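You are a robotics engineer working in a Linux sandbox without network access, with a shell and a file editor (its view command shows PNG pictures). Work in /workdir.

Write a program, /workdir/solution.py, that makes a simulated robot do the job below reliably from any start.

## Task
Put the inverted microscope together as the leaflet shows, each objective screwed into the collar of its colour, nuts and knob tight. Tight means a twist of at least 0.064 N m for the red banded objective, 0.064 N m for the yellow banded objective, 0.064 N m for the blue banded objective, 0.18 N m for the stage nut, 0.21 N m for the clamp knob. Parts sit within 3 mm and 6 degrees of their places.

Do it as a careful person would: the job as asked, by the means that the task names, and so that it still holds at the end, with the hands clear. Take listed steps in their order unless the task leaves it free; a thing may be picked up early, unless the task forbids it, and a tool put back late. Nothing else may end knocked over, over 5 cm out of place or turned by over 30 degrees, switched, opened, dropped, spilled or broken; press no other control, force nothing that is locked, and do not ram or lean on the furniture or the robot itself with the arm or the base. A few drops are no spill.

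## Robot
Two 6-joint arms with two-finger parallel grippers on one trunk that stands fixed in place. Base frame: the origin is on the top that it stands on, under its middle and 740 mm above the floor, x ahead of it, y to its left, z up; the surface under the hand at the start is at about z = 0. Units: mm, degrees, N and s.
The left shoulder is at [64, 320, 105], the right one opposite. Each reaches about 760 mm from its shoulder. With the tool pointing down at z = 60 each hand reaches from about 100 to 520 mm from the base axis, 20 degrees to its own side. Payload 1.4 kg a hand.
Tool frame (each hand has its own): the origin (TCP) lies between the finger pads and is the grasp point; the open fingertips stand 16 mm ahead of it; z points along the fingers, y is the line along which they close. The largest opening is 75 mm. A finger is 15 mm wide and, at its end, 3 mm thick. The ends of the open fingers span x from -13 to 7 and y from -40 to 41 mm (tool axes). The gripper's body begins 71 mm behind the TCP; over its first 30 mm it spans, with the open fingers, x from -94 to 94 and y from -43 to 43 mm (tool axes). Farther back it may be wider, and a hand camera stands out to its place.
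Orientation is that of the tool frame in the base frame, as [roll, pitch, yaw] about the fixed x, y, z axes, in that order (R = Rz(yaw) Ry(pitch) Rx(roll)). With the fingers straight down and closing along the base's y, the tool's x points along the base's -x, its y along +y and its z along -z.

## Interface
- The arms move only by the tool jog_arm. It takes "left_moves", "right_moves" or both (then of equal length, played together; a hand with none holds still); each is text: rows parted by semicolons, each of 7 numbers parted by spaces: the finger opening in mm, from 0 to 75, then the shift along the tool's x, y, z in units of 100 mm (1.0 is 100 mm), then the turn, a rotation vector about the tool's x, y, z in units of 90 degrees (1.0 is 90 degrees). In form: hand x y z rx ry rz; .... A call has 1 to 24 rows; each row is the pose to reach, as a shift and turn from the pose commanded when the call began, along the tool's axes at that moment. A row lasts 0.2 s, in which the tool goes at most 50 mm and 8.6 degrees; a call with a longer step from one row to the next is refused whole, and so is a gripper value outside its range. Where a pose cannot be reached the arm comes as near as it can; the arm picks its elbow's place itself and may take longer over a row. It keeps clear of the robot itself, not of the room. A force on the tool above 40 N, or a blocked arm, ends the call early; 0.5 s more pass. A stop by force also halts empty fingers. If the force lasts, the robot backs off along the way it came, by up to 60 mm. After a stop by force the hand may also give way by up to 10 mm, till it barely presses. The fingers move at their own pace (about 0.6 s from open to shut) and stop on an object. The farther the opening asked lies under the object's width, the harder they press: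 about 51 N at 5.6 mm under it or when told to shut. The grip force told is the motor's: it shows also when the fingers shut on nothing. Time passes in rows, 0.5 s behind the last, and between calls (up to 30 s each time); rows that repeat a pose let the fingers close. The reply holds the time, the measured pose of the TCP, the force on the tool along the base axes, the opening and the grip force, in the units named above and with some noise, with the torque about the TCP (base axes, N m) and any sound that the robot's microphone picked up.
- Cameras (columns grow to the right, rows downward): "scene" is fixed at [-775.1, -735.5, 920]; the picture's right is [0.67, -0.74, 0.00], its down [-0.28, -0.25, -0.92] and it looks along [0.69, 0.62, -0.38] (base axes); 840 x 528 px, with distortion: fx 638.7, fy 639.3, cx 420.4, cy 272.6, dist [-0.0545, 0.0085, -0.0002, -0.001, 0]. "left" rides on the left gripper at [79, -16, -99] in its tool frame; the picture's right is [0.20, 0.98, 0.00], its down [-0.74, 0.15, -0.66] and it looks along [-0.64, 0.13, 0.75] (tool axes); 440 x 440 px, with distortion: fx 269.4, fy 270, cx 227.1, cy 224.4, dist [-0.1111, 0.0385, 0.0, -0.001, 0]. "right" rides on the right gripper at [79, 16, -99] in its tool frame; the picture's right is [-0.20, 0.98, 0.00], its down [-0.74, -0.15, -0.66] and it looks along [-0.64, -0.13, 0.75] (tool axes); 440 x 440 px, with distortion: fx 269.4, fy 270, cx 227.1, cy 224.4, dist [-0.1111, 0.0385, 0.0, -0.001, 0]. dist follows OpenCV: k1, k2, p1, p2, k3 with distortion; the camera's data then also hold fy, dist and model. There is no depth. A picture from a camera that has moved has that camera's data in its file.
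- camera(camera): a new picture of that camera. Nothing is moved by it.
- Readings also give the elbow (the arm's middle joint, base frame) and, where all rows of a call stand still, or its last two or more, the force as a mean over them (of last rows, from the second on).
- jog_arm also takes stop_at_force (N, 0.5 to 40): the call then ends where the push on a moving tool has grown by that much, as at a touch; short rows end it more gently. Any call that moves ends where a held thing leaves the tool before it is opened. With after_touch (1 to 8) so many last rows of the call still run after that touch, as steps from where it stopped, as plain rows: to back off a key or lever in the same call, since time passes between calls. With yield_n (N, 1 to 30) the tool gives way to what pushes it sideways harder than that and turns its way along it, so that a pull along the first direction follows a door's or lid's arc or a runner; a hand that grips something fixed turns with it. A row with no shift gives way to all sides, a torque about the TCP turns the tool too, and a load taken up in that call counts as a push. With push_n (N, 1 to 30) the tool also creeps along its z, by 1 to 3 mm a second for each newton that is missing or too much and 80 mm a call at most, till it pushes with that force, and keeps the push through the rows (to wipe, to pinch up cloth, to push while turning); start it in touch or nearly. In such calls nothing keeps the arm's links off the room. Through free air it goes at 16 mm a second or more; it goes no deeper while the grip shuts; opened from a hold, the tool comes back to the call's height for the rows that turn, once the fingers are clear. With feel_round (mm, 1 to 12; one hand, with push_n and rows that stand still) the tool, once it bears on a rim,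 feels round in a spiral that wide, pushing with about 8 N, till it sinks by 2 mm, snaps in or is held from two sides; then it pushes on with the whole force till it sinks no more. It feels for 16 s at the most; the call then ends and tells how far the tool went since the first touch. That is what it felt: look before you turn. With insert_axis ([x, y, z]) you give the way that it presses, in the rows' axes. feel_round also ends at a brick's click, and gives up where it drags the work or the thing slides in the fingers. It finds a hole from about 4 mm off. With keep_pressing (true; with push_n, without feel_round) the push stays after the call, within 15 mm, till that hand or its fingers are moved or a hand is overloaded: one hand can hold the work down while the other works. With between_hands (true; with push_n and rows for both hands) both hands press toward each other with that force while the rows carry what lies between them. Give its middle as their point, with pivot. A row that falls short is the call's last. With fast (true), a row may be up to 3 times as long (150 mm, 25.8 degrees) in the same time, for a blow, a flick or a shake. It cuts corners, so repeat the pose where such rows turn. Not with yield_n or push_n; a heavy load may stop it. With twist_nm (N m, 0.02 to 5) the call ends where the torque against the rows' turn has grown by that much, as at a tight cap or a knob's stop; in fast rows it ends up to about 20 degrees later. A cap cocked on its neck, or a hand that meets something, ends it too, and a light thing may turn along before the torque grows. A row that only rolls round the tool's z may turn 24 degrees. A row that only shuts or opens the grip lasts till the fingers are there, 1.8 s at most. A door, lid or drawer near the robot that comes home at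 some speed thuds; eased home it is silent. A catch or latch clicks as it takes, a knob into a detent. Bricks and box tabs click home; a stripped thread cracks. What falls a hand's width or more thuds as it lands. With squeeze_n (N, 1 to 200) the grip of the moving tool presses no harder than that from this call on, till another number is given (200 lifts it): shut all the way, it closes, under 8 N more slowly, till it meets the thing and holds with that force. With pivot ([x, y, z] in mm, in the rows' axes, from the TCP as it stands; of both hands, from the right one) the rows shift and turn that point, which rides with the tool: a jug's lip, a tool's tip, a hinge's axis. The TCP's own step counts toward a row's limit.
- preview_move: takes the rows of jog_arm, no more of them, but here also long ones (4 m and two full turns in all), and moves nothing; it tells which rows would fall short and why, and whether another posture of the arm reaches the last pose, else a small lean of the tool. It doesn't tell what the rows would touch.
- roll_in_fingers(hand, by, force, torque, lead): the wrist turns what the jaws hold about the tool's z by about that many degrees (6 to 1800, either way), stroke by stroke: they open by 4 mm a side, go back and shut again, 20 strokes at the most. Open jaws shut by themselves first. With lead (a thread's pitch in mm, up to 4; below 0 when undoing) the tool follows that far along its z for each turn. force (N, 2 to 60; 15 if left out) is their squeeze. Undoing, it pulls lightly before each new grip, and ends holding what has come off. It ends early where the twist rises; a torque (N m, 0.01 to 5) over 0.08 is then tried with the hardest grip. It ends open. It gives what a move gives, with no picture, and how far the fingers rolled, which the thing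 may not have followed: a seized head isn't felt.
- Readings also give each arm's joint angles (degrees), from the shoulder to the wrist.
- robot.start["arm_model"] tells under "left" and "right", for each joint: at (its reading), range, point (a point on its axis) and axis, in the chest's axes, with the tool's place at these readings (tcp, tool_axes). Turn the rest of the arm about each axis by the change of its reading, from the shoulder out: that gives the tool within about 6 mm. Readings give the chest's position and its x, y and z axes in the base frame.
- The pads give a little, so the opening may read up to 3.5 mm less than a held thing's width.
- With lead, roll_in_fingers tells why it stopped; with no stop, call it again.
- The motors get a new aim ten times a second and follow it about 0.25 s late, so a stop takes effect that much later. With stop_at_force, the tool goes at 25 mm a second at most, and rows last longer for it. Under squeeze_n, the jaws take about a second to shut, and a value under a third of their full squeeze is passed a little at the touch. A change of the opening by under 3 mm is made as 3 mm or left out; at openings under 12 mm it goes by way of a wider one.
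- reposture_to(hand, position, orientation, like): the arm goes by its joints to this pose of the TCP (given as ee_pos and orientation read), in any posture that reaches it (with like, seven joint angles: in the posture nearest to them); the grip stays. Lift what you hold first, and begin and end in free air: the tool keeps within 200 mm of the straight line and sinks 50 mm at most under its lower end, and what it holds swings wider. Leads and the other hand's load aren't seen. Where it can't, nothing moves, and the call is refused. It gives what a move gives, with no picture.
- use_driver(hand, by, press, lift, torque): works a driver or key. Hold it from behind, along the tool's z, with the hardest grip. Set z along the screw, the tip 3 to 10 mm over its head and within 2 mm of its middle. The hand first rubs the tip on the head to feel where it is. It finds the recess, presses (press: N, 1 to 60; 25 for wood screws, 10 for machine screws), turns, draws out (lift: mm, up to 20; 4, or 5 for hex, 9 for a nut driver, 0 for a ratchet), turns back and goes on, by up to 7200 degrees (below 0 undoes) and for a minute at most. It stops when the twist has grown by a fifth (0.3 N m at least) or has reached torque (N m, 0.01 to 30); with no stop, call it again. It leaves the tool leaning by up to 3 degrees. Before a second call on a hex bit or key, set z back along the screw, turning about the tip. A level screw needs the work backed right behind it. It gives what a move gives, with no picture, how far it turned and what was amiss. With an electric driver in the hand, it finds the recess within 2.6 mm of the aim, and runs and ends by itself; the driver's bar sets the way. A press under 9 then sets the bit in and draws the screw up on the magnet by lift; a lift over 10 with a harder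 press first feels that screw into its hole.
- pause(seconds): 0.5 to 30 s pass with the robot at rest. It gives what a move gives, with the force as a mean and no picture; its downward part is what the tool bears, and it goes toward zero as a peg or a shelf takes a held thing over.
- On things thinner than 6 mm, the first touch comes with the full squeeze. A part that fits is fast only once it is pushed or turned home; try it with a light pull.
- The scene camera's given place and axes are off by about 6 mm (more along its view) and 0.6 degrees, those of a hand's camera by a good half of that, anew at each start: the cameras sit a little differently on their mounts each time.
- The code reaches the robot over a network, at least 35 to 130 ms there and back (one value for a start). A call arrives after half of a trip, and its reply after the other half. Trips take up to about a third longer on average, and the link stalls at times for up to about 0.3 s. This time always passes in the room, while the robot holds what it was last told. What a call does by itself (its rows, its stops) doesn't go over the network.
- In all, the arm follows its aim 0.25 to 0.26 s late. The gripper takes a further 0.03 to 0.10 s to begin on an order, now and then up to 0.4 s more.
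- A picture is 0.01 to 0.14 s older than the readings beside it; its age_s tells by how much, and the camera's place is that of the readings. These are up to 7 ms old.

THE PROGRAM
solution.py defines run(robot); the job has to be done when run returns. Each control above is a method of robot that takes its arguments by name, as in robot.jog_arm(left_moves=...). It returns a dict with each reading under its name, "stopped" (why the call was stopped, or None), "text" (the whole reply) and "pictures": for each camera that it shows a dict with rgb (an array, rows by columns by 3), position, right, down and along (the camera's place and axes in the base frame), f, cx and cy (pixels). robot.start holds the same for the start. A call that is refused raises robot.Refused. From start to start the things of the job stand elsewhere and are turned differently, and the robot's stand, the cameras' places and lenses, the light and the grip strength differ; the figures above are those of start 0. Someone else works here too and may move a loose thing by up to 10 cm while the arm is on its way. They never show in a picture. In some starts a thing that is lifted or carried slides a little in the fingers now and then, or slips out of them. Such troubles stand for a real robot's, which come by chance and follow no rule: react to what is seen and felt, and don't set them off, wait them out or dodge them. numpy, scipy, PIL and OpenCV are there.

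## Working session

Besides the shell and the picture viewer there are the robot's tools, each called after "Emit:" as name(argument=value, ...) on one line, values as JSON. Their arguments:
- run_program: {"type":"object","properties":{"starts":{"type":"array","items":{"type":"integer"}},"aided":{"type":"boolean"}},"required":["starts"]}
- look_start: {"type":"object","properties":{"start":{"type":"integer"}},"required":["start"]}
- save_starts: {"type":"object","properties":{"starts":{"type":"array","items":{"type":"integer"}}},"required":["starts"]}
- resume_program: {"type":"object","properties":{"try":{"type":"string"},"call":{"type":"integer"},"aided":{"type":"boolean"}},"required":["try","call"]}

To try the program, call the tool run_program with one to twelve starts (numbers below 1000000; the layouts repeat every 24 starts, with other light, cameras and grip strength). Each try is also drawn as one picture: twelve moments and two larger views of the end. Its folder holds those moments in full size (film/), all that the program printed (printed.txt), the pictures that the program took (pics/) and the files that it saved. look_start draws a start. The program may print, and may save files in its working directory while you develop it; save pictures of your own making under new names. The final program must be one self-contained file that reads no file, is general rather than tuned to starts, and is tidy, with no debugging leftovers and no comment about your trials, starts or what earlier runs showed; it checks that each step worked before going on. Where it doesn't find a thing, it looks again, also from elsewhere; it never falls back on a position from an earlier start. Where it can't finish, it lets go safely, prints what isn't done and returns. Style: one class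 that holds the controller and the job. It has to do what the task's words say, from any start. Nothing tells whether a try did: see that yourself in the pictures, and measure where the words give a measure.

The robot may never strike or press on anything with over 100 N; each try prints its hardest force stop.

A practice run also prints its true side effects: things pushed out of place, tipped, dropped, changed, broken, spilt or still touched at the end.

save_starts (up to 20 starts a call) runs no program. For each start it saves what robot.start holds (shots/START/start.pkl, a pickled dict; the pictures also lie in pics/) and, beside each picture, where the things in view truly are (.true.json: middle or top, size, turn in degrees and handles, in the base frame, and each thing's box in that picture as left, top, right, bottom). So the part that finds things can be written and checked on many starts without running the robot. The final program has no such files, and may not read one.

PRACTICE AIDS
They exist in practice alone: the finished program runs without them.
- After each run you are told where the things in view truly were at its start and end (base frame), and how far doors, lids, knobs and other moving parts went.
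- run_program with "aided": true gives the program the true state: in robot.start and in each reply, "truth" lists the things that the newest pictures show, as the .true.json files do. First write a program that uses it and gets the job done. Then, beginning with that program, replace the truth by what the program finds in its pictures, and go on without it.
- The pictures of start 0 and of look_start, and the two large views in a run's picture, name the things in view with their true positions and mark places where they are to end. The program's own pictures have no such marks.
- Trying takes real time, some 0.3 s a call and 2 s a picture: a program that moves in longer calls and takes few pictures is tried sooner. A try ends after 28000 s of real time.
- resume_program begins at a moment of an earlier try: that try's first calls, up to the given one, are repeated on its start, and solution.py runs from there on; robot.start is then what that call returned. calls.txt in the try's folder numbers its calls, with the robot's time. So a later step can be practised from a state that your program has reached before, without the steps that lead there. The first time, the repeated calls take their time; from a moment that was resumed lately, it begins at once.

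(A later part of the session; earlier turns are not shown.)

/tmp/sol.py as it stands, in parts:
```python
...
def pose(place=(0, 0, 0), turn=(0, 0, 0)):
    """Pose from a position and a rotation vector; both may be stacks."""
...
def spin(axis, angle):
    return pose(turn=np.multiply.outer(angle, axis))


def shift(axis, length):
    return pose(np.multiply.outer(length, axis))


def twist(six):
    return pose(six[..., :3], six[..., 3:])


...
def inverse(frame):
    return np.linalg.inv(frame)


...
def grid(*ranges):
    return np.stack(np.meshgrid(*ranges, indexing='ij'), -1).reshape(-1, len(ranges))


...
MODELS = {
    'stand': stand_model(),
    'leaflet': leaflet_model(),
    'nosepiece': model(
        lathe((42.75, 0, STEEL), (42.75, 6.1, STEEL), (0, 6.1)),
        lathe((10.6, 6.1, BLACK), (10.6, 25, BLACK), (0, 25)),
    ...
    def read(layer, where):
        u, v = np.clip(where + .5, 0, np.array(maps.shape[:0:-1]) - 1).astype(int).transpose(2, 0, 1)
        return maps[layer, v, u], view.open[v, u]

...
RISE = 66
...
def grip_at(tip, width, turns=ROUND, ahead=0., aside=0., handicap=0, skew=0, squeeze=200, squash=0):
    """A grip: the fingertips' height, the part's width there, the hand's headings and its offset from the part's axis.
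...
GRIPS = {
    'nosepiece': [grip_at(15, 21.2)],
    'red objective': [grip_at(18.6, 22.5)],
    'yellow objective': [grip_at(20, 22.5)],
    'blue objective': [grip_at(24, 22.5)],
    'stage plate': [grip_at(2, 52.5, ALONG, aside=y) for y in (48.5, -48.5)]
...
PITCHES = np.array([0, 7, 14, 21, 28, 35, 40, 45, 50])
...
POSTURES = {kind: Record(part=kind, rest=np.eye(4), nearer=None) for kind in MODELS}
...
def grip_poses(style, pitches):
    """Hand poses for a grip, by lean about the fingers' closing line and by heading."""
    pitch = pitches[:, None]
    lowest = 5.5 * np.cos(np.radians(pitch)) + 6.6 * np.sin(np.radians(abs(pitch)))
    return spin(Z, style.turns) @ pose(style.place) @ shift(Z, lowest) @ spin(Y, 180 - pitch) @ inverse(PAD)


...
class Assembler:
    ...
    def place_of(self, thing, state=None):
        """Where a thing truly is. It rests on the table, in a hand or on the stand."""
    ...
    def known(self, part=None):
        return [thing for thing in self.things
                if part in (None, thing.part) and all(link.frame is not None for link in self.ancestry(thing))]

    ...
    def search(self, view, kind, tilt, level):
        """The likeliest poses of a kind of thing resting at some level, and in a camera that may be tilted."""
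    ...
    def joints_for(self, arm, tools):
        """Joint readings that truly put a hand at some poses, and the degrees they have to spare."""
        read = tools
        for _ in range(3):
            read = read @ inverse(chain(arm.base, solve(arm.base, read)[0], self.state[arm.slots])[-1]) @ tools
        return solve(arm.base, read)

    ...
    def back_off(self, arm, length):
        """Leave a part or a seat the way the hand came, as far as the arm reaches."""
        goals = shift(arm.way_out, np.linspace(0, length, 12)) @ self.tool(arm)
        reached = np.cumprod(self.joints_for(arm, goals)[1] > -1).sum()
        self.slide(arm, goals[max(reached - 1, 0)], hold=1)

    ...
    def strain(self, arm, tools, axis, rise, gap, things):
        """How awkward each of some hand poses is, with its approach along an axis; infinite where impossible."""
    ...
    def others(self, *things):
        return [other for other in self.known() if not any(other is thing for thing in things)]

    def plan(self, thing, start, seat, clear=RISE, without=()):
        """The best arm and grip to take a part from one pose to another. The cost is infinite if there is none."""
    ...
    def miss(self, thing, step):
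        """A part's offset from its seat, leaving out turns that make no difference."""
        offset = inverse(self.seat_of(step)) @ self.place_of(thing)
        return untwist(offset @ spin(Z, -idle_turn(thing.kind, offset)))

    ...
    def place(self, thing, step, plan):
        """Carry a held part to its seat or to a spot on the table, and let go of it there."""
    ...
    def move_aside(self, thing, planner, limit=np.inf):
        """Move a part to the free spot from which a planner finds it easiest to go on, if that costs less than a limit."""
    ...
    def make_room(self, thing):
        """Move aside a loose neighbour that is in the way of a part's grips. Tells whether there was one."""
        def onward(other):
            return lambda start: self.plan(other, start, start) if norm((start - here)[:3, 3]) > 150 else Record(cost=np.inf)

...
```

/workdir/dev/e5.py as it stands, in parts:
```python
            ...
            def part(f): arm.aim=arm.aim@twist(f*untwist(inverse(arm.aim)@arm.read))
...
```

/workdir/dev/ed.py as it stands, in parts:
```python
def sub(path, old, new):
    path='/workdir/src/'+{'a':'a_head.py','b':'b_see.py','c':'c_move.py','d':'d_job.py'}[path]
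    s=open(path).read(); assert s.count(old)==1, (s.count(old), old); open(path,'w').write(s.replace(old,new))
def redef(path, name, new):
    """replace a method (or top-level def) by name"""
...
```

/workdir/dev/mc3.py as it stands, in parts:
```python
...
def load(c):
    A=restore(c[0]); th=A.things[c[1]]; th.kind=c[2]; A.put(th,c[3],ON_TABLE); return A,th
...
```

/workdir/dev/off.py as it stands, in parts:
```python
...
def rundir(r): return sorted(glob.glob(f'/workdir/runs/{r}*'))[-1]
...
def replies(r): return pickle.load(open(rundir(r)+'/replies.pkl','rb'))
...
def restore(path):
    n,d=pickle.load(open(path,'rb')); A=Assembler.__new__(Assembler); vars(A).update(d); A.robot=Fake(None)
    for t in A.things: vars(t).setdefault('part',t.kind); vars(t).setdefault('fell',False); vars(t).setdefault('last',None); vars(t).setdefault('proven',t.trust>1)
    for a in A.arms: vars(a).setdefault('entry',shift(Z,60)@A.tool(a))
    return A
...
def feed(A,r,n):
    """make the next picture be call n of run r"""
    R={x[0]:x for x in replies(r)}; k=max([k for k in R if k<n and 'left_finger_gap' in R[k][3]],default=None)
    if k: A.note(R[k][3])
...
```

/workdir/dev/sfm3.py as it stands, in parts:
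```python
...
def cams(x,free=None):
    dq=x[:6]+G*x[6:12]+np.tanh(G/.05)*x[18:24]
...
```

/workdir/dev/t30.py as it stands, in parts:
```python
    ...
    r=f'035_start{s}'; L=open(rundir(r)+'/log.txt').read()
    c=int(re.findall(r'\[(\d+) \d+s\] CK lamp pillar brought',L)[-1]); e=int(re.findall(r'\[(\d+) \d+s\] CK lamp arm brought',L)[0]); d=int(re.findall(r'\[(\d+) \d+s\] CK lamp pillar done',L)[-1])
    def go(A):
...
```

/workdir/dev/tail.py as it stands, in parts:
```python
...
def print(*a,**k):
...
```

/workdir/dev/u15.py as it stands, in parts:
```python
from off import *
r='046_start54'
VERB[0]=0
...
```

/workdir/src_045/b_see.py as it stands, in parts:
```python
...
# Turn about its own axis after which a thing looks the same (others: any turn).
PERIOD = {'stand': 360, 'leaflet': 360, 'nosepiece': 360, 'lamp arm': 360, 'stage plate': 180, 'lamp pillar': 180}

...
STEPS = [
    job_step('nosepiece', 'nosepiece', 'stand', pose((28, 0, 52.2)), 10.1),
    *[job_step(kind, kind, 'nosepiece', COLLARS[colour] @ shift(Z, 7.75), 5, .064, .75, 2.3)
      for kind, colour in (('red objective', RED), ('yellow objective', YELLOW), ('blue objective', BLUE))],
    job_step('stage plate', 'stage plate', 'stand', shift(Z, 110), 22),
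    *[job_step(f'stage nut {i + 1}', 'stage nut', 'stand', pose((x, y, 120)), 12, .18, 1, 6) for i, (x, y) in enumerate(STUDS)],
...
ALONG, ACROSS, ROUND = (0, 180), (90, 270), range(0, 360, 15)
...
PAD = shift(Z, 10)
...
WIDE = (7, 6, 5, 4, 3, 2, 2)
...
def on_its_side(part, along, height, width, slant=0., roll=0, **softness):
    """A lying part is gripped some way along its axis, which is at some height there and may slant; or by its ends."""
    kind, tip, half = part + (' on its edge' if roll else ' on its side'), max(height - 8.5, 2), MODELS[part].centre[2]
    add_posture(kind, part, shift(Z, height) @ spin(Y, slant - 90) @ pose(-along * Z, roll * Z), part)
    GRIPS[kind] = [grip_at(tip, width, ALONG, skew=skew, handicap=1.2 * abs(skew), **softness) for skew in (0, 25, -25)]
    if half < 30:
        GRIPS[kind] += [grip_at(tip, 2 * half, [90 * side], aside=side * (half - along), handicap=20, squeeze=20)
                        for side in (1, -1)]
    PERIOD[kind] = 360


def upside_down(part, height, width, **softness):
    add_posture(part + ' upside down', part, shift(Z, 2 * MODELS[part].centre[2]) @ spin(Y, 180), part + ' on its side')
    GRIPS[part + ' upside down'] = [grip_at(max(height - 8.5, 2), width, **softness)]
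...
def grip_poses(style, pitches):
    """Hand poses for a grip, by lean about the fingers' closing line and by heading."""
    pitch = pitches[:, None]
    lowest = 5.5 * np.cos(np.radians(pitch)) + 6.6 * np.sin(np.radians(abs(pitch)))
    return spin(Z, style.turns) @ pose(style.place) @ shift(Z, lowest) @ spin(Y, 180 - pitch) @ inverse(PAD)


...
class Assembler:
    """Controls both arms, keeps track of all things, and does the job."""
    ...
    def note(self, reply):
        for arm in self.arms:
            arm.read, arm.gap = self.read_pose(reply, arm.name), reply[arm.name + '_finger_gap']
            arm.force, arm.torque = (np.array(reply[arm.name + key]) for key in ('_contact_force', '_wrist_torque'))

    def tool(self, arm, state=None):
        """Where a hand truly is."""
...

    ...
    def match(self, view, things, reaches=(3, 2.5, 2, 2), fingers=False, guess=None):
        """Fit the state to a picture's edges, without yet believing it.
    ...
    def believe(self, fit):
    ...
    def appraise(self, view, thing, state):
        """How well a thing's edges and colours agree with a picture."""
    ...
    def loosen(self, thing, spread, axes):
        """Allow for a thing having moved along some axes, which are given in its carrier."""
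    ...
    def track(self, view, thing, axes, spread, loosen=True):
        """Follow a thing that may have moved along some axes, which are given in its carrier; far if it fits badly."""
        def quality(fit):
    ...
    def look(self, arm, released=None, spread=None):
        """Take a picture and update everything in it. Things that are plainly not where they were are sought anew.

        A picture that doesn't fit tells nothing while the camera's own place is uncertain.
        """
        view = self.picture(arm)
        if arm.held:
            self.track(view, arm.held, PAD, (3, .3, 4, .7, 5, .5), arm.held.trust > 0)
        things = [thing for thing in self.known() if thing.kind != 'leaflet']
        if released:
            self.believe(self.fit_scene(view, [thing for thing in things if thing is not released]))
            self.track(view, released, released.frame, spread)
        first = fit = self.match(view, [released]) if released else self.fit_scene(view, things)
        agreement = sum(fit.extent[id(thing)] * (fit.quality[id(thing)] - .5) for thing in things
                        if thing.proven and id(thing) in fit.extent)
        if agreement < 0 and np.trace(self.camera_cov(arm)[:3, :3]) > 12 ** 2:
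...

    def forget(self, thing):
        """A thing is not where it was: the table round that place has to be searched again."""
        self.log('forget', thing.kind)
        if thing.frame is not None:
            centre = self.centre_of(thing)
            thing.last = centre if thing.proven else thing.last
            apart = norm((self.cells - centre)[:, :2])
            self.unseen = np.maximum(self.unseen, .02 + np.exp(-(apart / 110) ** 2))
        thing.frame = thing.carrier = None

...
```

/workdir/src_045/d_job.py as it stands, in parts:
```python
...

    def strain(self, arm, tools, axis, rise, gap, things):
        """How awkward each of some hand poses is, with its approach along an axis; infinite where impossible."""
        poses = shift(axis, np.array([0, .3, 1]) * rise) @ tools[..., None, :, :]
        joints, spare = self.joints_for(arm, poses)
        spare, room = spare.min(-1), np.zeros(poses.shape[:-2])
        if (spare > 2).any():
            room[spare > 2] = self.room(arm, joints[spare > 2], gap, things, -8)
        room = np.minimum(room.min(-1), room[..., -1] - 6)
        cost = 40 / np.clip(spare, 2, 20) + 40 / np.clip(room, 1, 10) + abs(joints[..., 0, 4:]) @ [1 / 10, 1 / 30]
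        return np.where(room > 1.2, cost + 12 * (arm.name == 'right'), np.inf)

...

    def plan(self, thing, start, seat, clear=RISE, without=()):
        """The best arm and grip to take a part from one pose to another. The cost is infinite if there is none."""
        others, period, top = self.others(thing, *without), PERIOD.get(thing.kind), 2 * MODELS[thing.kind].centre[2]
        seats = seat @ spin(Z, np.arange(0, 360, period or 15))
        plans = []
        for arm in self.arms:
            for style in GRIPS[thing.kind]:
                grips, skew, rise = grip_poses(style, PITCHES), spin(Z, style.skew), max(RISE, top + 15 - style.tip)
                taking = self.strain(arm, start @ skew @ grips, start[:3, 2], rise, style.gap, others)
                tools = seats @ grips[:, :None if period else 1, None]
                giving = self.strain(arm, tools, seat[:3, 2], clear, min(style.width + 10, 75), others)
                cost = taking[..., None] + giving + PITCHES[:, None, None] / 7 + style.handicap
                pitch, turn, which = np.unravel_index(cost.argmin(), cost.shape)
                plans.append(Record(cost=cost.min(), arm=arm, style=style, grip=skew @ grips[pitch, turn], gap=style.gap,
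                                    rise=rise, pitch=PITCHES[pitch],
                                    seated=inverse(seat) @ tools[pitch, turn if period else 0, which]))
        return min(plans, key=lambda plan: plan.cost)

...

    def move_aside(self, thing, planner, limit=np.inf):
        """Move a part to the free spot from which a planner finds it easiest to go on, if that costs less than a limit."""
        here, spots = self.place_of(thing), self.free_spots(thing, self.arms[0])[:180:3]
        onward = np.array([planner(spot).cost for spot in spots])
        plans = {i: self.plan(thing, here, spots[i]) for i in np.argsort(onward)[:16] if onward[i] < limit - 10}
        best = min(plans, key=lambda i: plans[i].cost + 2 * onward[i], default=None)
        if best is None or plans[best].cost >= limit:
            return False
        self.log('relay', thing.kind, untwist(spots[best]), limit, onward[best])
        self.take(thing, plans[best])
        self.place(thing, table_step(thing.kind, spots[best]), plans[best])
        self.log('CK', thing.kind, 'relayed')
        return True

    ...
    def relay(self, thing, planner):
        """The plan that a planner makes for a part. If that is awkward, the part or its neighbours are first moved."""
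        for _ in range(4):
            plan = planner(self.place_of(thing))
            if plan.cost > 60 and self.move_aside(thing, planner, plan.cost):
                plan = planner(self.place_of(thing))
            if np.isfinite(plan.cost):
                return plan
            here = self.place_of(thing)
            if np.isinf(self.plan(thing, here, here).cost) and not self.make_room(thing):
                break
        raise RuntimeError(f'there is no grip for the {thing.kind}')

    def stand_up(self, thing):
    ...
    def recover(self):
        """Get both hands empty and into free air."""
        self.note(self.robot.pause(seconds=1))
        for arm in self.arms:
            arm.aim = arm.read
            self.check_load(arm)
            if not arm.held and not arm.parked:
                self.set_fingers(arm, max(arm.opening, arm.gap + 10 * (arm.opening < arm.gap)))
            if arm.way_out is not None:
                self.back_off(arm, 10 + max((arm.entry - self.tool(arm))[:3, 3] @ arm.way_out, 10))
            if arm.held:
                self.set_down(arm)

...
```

```bash
cd /workdir/dev; cat > mc5.py <<'EOF'
from mc3 import *
def best2(A,th,styles,pitches,cants=(0,),snug=0):
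    F=A.place_of(th); fixed=[k for k in A.others(th) if k.carrier is not None or k.kind in('stand','leaflet')]; b=-99
    h=POSTURES[th.kind].rest; zc=(h@pose(MODELS[th.part].centre))[2,3]
    for arm in A.arms:
        for st in styles:
          gap=st.gap-snug
          for c in cants:
            low=max(0,abs(np.sin(np.radians(c)))*(gap/2+2)-(st.tip-2))
            g=F@spin(Z,st.skew)@pose(zc*Z,c*X)@shift(Z,low-zc)@grip_poses(st,np.array(pitches))
            j,sp=A.joints_for(arm,shift(Z,np.array([0,.3,1])*RISE)@g[...,None,:,:]); ok=sp.min(-1)>2
            if ok.any():
                room=A.room(arm,j[ok],gap,fixed,-8); b=max(b,np.minimum(room.min(-1),room[...,-1]-6).max())
    return b
R=[]; C=pickle.load(open('mc3b.pkl','rb'))
import re
r='046_start22'; n=re.search(r'\[(\d+) \d+s\] CK stage nut 1 done',open(rundir(r)+'/log.txt').read())[1]; ck=f'{rundir(r)}/ck/{n}.pkl'; A=restore(ck)
j=[j for j,t in enumerate(A.things) if t.kind=='stage nut' and t.carrier is None][0]
C+=[(ck,j,'stage nut on its side',A.place_of(A.known('leaflet')[0])@pose((-13,-18,0),y*Z)) for y in (85,95)]
NEG=[-28,-21,-14,-7]; ALL=NEG+list(PITCHES)
for c in C:
    A,th=load(c); F=c[3]; G=GRIPS[th.kind]; s0=G[0]; ends=G[3:]
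    se=[grip_at(s.tip,s.width,s.turns,aside=s.place[1],skew=k) for s in ends for k in (25,-25)]
    sa=[grip_at(s.tip,s.width,s.turns,ahead=a,aside=s.place[1],skew=k) for s in ends for k in (0,25,-25) for a in (5,-5)]
    r=[best2(A,th,G,PITCHES),best2(A,th,G,PITCHES,snug=8),best2(A,th,G[:1],PITCHES,(-18,18),8),best2(A,th,G[:3],PITCHES,(-18,18),8),best2(A,th,se,PITCHES,snug=8),best2(A,th,sa,PITCHES,snug=8),best2(A,th,G,NEG,snug=8),best2(A,th,G[:3],ALL,(-18,18),8)]
    R.append(r); print(th.part[:10].ljust(10),F[:2,3].round(),np.round(r))
R=np.array(R); names='now snug cant cant+skew skewends ahead neg cant+skew+neg'.split()
for m in (1.2,-2,-5):
    print(m,{n:int((R[:,[0,1,i]].max(1)>m).sum()) for i,n in enumerate(names)},'cant+skew+skewends',(R[:,[1,3,4]].max(1)>m).sum(),'all',(R.max(1)>m).sum(),'of',len(R))
EOF
ulimit -v 2500000; timeout 280 python3 mc5.py 2>&1 | tail -46 | cut -c1-190
```

```text
stage nut  [361. 153.] [-3. -2.  4.  8.  5.  7.  4.  8.]
eyepiece   [222. 454.] [ -9.  -7.  -1.  -1. -14. -15.  -4.  -1.]
red object [235. 451.] [-13. -11.  -2.  -2. -17. -15.  -9.  -2.]
red object [229. 414.] [ -6.  -3.  -2.  -2. -10.   1.  -4.  -2.]
yellow obj [264. 470.] [-13. -10.  -3.  -3. -12. -12.  -9.  -3.]
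lamp housi [440. 459.] [ -5.  -5. -25. -17.   5.   7. -11.  -4.]
red object [348. 485.] [  0.   0. -26. -13.   9.  11.   8.  12.]
eyepiece   [557. 515.] [-25. -22. -13. -13. -50. -49. -99. -13.]
condenser  [371. 450.] [ -8.  -7. -17. -12. -10.  -9.   0.   4.]
stage nut  [497. 143.] [ -2.  -1.  -8.  -8.  -9.   3. -16.  -5.]
blue objec [ 61. 450.] [ -6.  -6.  10.  10. -21. -14.  12.  11.]
condenser  [474. 422.] [  1.   4. -12.  -8.  -3.   6.   1.  -8.]
stage nut  [409. 173.] [-13. -13. -10. -10. -15.  -9.  -4. -10.]
condenser  [418. 452.] [-0. -0. -7.  8.  2.  5.  2.  8.]
blue objec [134. 349.] [-63. -63. -20. -20. -78. -69. -49. -20.]
eyepiece   [298. 486.] [-9. -9.  1.  4.  3.  7.  8.  4.]
eyepiece   [337. 482.] [ -0.   2. -14.  -6. -10.   3. -15.   4.]
stage nut  [422. 168.] [-15. -11.  -6.  -6. -11.  -8. -13.  -6.]
condenser  [395. 447.] [ -3.  -3.  -5.  -4. -14. -10.  -7.  -4.]
eyepiece   [599. 757.] [-99 -99 -99 -99 -99 -99 -99 -99]
eyepiece   [475. 363.] [ -4.  -0. -23. -21.  -1.  -0.  -2. -21.]
light filt [59. 79.] [-42. -42. -23. -20. -27. -28.  -9. -20.]
stage nut  [344. 173.] [ -3.   1. -10.   8.   7.   9.   4.   9.]
stage nut  [560. 127.] [-25. -24. -14. -14. -20. -17. -70. -14.]
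light filt [ 15. -76.] [-67. -67. -49. -49. -81. -77. -89. -49.]
eyepiece   [482. 445.] [ 1.  1. -5. -5.  6.  9. -9. -5.]
lamp housi [587. 491.] [-29. -29. -46. -19. -19. -16. -99. -19.]
eyepiece   [336. 453.] [ -5.  -5.   1.   1. -13.  -6.   4.   1.]
eyepiece   [268. 454.] [-11.  -8.  -4.  -4. -18. -17. -17.  -2.]
yellow obj [296. 472.] [-11.  -8.  -1.  -1. -16. -13.  -7.  -1.]
stage nut  [422. 187.] [-17. -16. -10.  -9. -18. -18. -13.  -9.]
red object [276. 457.] [ -3.  -1.   3.   5. -12.   3.  -2.   5.]
condenser  [390. 477.] [ -4.  -3. -21. -14.  -7.   2.  -4.   5.]
stage nut  [420. 277.] [-19. -19. -26. -23. -14. -14. -11.  -8.]
yellow obj [346. 477.] [ -4.  -2. -24.  -4. -14.   2.  -3.  -4.]
eyepiece   [576. 733.] [-99. -99.  -1.  -1. -99. -99. -99.  -1.]
lamp housi [548. 717.] [-99. -99. -99.  14.  15.  15. -99.  14.]
red object [256. 451.] [-2. -1. -1.  0.  9. 11. -5.  0.]
eyepiece   [623. 679.] [-99 -99 -99 -99 -99 -99 -99 -99]
stage nut  [481. 209.] [-13. -10.  -5.  -5.  -2.  -3. -10.  -5.]
stage nut  [481. 209.] [-13. -10.  -5.  -5.  -2.   1.  -9.  -5.]
1.2 {'now': 2, 'snug': 2, 'cant': 5, 'cant+skew': 10, 'skewends': 11, 'ahead': 16, 'neg': 9, 'cant+skew+neg': 13} cant+skew+skewends 14 all 19 of 41
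-2 {'now': 10, 'snug': 10, 'cant': 18, 'cant+skew': 19, 'skewends': 14, 'ahead': 18, 'neg': 15, 'cant+skew+neg': 22} cant+skew+skewends 20 all 25 of 41
-5 {'now': 15, 'snug': 15, 'cant': 24, 'cant+skew': 25, 'skewends': 20, 'ahead': 20, 'neg': 21, 'cant+skew+neg': 29} cant+skew+skewends 28 all 30 of 41
```

```bash
cd /workdir/dev; cat > fix3.py <<'EOF'
from ed import *
redef('b','grip_at','''
def grip_at(tip, width, turns=ROUND, ahead=0., aside=0., handicap=0, skew=0, cant=0, slack=16, squeeze=200, squash=0):
    """A grip: the fingertips' height, the part's width there, the hand's headings and its offset from the part's axis.

    With a skew the fingers come down that much out of line, and turn the part as they close.
    With a cant the hand leans that much to its side. The fingers open wider than the part by the slack.
    """
    gap = min(width + slack + .6 * abs(skew), 75)
    tip = max(tip, 2 + gap / 2 * np.sin(np.radians(abs(cant))))
    return Record(place=(ahead, aside, tip), tip=tip, width=width, turns=np.array(turns), handicap=handicap, skew=skew,
                  cant=cant, squeeze=squeeze, squash=squash, gap=gap)
''')
sub('b','''    if half < 30:
        GRIPS[kind] += [grip_at(tip, 2 * half, [90 * side], aside=side * (half - along), handicap=20, squeeze=20)
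                        for side in (1, -1)]
''','''    if half < 30:
        askew = min(25, 250 / half)
        GRIPS[kind] += [grip_at(tip, width, ALONG, skew=skew, cant=cant, slack=9, handicap=30 + abs(skew), **softness)
                        for cant in (18, -18) for skew in (0, 25, -25)]
        GRIPS[kind] += [grip_at(tip, 2 * half, [90 * side], ahead, side * (half - along), skew=skew, slack=16 - abs(ahead),
                                handicap=20 + 2 * abs(ahead) + abs(skew), squeeze=20)
                        for side in (1, -1) for ahead, skew in ((0, 0), *grid((5, -5), (0, askew, -askew)))]
''')
sub('b','''    return spin(Z, style.turns) @ pose(style.place) @ shift(Z, lowest) @ spin(Y, 180 - pitch) @ inverse(PAD)
''','''    lean = spin(X, style.cant) @ spin(Y, 180 - pitch)
    return spin(Z, style.turns) @ pose(style.place) @ shift(Z, lowest) @ lean @ inverse(PAD)
''')
sub('b','''        if arm.held:
            self.track(view, arm.held, PAD''','''        if arm.held and arm.held.kind == 'lamp pillar':
            self.check_slide(view, arm.held)
        if arm.held:
            self.track(view, arm.held, PAD''')
sub('b','''    def forget(self, thing):
''','''    def check_slide(self, view, thing):
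        """Fit the held pillar at every height in the fingers, and shift it there if one fits clearly better."""
        frame, cov, trials = thing.frame, self.cov.copy(), []
        gripped_at = (inverse(frame @ twist(self.state[thing.slots])) @ PAD)[2, 3]
        self.loosen(thing, (2, .3, 2, .5, 2, .4), PAD)
        for lift in (0, *gripped_at - np.arange(100, 152, 3)):
            thing.frame = frame @ shift(Z, lift)
            fit = self.match(view, [thing], WIDE)
            merit = fit.quality.get(id(thing), 0) * self.appraise(view, thing, fit.state)
            trials.append(Record(merit=merit + .08 * (abs(lift) < 5), lift=lift, frame=thing.frame, fit=fit))
        best = max(trials, key=lambda trial: trial.merit)
        self.log('slide', best.lift, best.merit, max(t.merit for t in trials if abs(t.lift - best.lift) > 7))
        if abs(best.lift) < 5 or best.merit < .3:
            thing.frame, self.cov = frame, cov
        else:
            thing.frame = best.frame
            self.believe(best.fit)

    def forget(self, thing):
''')
sub('d','''    def strain(self, arm, tools, axis, rise, gap, things):
        """How awkward each of some hand poses is, with its approach along an axis; infinite where impossible."""
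''','''    def strain(self, arm, tools, axis, rise, gap, things, daring=0):
        """How awkward each of some hand poses is, with its approach along an axis; infinite where impossible.

        The margins round things are cut by `daring`.
        """
''')
sub('d',"self.room(arm, joints[spare > 2], gap, things, -8)\n","self.room(arm, joints[spare > 2], gap, things, -8) + daring\n")
sub('d','''    def plan(self, thing, start, seat, clear=RISE, without=()):
        """The best arm and grip to take a part from one pose to another. The cost is infinite if there is none."""
''','''    def plan(self, thing, start, seat, clear=RISE, without=(), daring=0):
        """The best arm and grip to take a part from one pose to another. The cost is infinite if there is none.

        The right arm reaches the stand only at a stretch, where it is too soft for close fits.
        """
''')
sub('d','''        for arm in self.arms:
            for style in GRIPS[thing.kind]:
''','''        for arm in self.arms:
            stretch = 25 * (arm.name == 'right' and seat[2, 3] > 40)
            for style in GRIPS[thing.kind]:
''')
sub('d',"rise, style.gap, others)\n                tools","rise, style.gap, others, daring)\n                tools")
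sub('d',"PITCHES[:, None, None] / 7 + style.handicap\n","PITCHES[:, None, None] / 7 + style.handicap + stretch\n")
sub('d',"def move_aside(self, thing, planner, limit=np.inf):","def move_aside(self, thing, planner, limit=np.inf, daring=0):")
sub('d',"        plans = {i: self.plan(thing, here, spots[i]) for i in np.argsort(onward)[:16] if onward[i] < limit - 10}\n",
 "        plans = {i: self.plan(thing, here, spots[i], daring=daring) for i in np.argsort(onward)[:16] if onward[i] < limit - 10}\n")
sub('d','''            if np.isinf(self.plan(thing, here, here).cost) and not self.make_room(thing):
                break
''','''            if np.isinf(self.plan(thing, here, here).cost) and not self.make_room(thing):
                if not any(self.move_aside(thing, planner, daring=daring) for daring in (2, 4.5)):
                    break
''')
sub('d','''                self.back_off(arm, 10 + max((arm.entry - self.tool(arm))[:3, 3] @ arm.way_out, 10))
''','''                self.back_off(arm, (45 if arm.held else 10) + max((arm.entry - self.tool(arm))[:3, 3] @ arm.way_out, 10))
''')
EOF
python3 fix3.py; sed -n '/^def grip_at/,/^GRIPS/p' ../src/b_see.py
cat > u18.py <<'EOF'
from off import *
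import re
step=[s for s in STEPS if s.name=='lamp pillar'][0]
def lg(A,*w):
    if w[0]=='slide': out.append(f'{A.robot.n}:{w[1]:.0f}({w[2]:.2f}/{w[3]:.2f})')
    if w[0]=='lined': out.append('L%.0f,%.0f,%.0f'%tuple(w[1][:3]))
Assembler.log=lg
for r in sys.argv[1:]:
    L=open(rundir(r)+'/log.txt').read(); out=[]
    n=int(re.findall(r'\[(\d+) \d+s\] CK lamp pillar brought',L)[-1 if r!='046_start54' else 0]); R=replies(r)
    A=restore(f'{rundir(r)}/ck/{n}.pkl'); arm=[a for a in A.arms if a.held][0]
    m=re.search(r'\[(\d+) \d+s\] CK (lamp pillar done|TROUBLE)',L[L.index(f'[{n} '):]); end=int(m[1]); cams=[x[0] for x in R if x[1]=='camera' and n<=x[0]<end]
    class Rb(Fake): pass
    for k in cams[:5]:
        feed(A,r,k); A.robot.n=k
        if arm.gap>arm.width+4: break
        A.look(arm); lg(A,'lined',A.miss(arm.held,step))
    print(r,arm.name,*out,flush=True); replies.cache_clear()
EOF
ulimit -v 2500000; timeout 280 python3 u18.py 046_start54 046_start51 046_start22 044_start29 044_start35 044_start37 044_start39 044_start40 044_start41 044_start49 044_start50 044_start52 2>&1 | tail -16 | cut -c1-250
```

```text
def grip_at(tip, width, turns=ROUND, ahead=0., aside=0., handicap=0, skew=0, cant=0, slack=16, squeeze=200, squash=0):
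    """A grip: the fingertips' height, the part's width there, the hand's headings and its offset from the part's axis.

    With a skew the fingers come down that much out of line, and turn the part as they close.
    With a cant the hand leans that much to its side. The fingers open wider than the part by the slack.
    """
    gap = min(width + slack + .6 * abs(skew), 75)
    tip = max(tip, 2 + gap / 2 * np.sin(np.radians(abs(cant))))
    return Record(place=(ahead, aside, tip), tip=tip, width=width, turns=np.array(turns), handicap=handicap, skew=skew,
                  cant=cant, squeeze=squeeze, squash=squash, gap=gap)


GRIPS = {
046_start54 right 573:-32(0.48/0.40) L7,1,50 575:3(0.37/0.20) L6,-0,48 580:0(0.22/0.16) L-36,1,32 582:0(0.23/0.16) L-30,1,35 584:-3(0.25/0.16) L-32,-1,34
046_start51 right 473:-2(0.54/0.45) L6,1,69 475:-2(0.51/0.42) L2,-1,52 482:0(0.46/0.39) L-5,2,48 485:0(0.49/0.43) L-3,2,60 490:1(0.48/0.41) L-1,0,57
046_start22 left 453:-3(0.49/0.33) L3,-6,55 455:-3(0.53/0.35) L-0,-3,56 468:-3(0.52/0.30) L0,1,1
044_start29 right 474:-0(0.55/0.44) L7,-5,64 476:-0(0.51/0.37) L0,0,54 484:-0(0.48/0.34) L0,1,46 487:0(0.48/0.31) L-0,0,54 493:-0(0.43/0.28) L-2,1,48
044_start35 right 498:1(0.60/0.44) L11,0,60 500:1(0.61/0.44) L1,1,53 512:0(0.52/0.36) L-1,0,7
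044_start37 left 477:-2(0.52/0.35) L-2,-9,63 479:-2(0.57/0.38) L-0,-1,57 489:-2(0.55/0.34) L-0,2,21
044_start39 left 583:0(0.58/0.36) L-4,-4,64 585:-2(0.56/0.33) L0,-1,58 596:-2(0.56/0.33) L-1,2,19
044_start40 left 530:3(0.61/0.44) L1,-1,66 532:0(0.53/0.41) L-2,-4,57 546:0(0.55/0.37) L-0,1,0
044_start41 left 458:-2(0.57/0.45) L1,-2,62 460:0(0.58/0.41) L0,-0,58 474:0(0.43/0.27) L1,0,-0
044_start49 left 479:0(0.60/0.50) L-2,-4,64 481:0(0.64/0.51) L-1,-1,58 494:0(0.53/0.43) L-0,2,0
044_start50 left 458:-1(0.50/0.37) L3,-5,60 460:0(0.47/0.38) L-0,-2,56 475:-4(0.51/0.29) L-0,2,-0
044_start52 right 534:-1(0.64/0.37) L6,-1,71 536:-1(0.65/0.38) L1,-1,54 546:0(0.59/0.32) L-1,-0,29
```

```bash
cd /workdir; ls; ls dev | head -100; wc -l src/*.py; cat dev/resume.txt; cat dev/build.sh; cat dev/final.py
```

```text
dev
pics
runs
shots
solution.py
src
src_026
src_032
src_035
src_040
src_044
src_045
start0
v
F
L
S
arcs.py
base.py
build.sh
cal0.pkl
data0.py
e1.py
e2.py
e3.py
e4.py
e5.py
e6.py
e7.py
ed.py
final.py
fing.pkl
fing.py
fitd.py
fix1.py
fix2.py
fix3.py
geo.py
go.py
go3.py
go4.py
go5.py
ins.py
kin.py
kin2.py
kin3.py
lay.py
lock
mc.pkl
mc.py
mc2.py
mc3.pkl
mc3.py
mc3b.pkl
mc4.py
mc5.py
mcr.pkl
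mont.py
off.py
ov.py
p1.py
p2.py
p3.py
p4.py
p5.py
parts0.pkl
parts0.py
parts1.pkl
parts1.py
pick.py
res.py
resume.txt
s1.py
s2.py
sfm.pkl
sfm.py
sfm2.py
sfm3.pkl
sfm3.py
solution_045.py
stand0.py
stand1.pkl
stand1.py
stand2.pkl
stand2.py
t1.py
t10.py
t11.py
t12.py
t13.py
t14.py
t15.py
t16.py
t17.py
t18.py
t19.py
t2.py
t20.py
t21.py
t22.py
t23.py
t24.py
t25.py
t26.py
t27.py
t28.py
t29.py
t3.py
t30.py
t31.py
t4.py
t5.py
t6.py
t7.py
   571 src/a_head.py
   643 src/b_see.py
   255 src/c_move.py
   488 src/d_job.py
  1957 total
/workdir/runs/040_start31/ck/81.pkl /workdir/dev/go5.py
#!/bin/sh
cd /workdir; cat src/[a-d]_*.py dev/tail.py > solution.py; python3 -c "import ast;ast.parse(open('solution.py').read())"
import glob,ast,re,builtins
s=''.join(open(f).read() for f in sorted(glob.glob('/workdir/src/[a-d]_*.py')))
s=''.join(l for l in s.splitlines(True) if not l.lstrip().startswith('self.log('))
assert 'self.log' not in s
old='if self.fitted or self.persist(self.survey):'; assert s.count(old)==1
s=s.replace(old,'if self.persist(self.survey):')
old='if step.name not in self.fitted and not self.persist(self.fit, step):'; assert s.count(old)==1
s=s.replace(old,'if not self.persist(self.fit, step):')
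t=ast.parse(s)
open('/workdir/solution.py','w').write(s)
# unused locals, arguments, globals, methods and record fields
for f in ast.walk(t):
    if isinstance(f,ast.FunctionDef):
        st={n.id for n in ast.walk(f) if isinstance(n,ast.Name) and isinstance(n.ctx,ast.Store)}|{a.arg for a in f.args.args}
        ld={n.id for n in ast.walk(f) if isinstance(n,ast.Name) and isinstance(n.ctx,ast.Load)}
        if st-ld-{'_'}: print('unused in',f.name,st-ld-{'_'})
        if len(re.findall(r'\b'+f.name+r'\b',s))<2 and f.name not in('run','__init__'): print('unused def',f.name)
loads={n.id for n in ast.walk(t) if isinstance(n,ast.Name) and isinstance(n.ctx,ast.Load)}
for n in t.body:
    if isinstance(n,ast.Assign):
        for m in ast.walk(n):
            if isinstance(m,ast.Name) and isinstance(m.ctx,ast.Store) and m.id not in loads: print('unused global',m.id)
attrs={n.attr for n in ast.walk(t) if isinstance(n,ast.Attribute) and isinstance(n.ctx,ast.Load)}
for n in ast.walk(t):
    if isinstance(n,ast.Call) and getattr(n.func,'id','')=='Record':
        for k in n.keywords:
            if k.arg and k.arg not in attrs: print('unused field',k.arg,n.lineno)
    if isinstance(n,ast.Attribute) and isinstance(n.ctx,ast.Store) and n.attr not in attrs: print('unused attr',n.attr,n.lineno)
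print(len(s.splitlines()),'lines; longest',max(map(len,s.splitlines())), '; open():', 'open(' in s)
```

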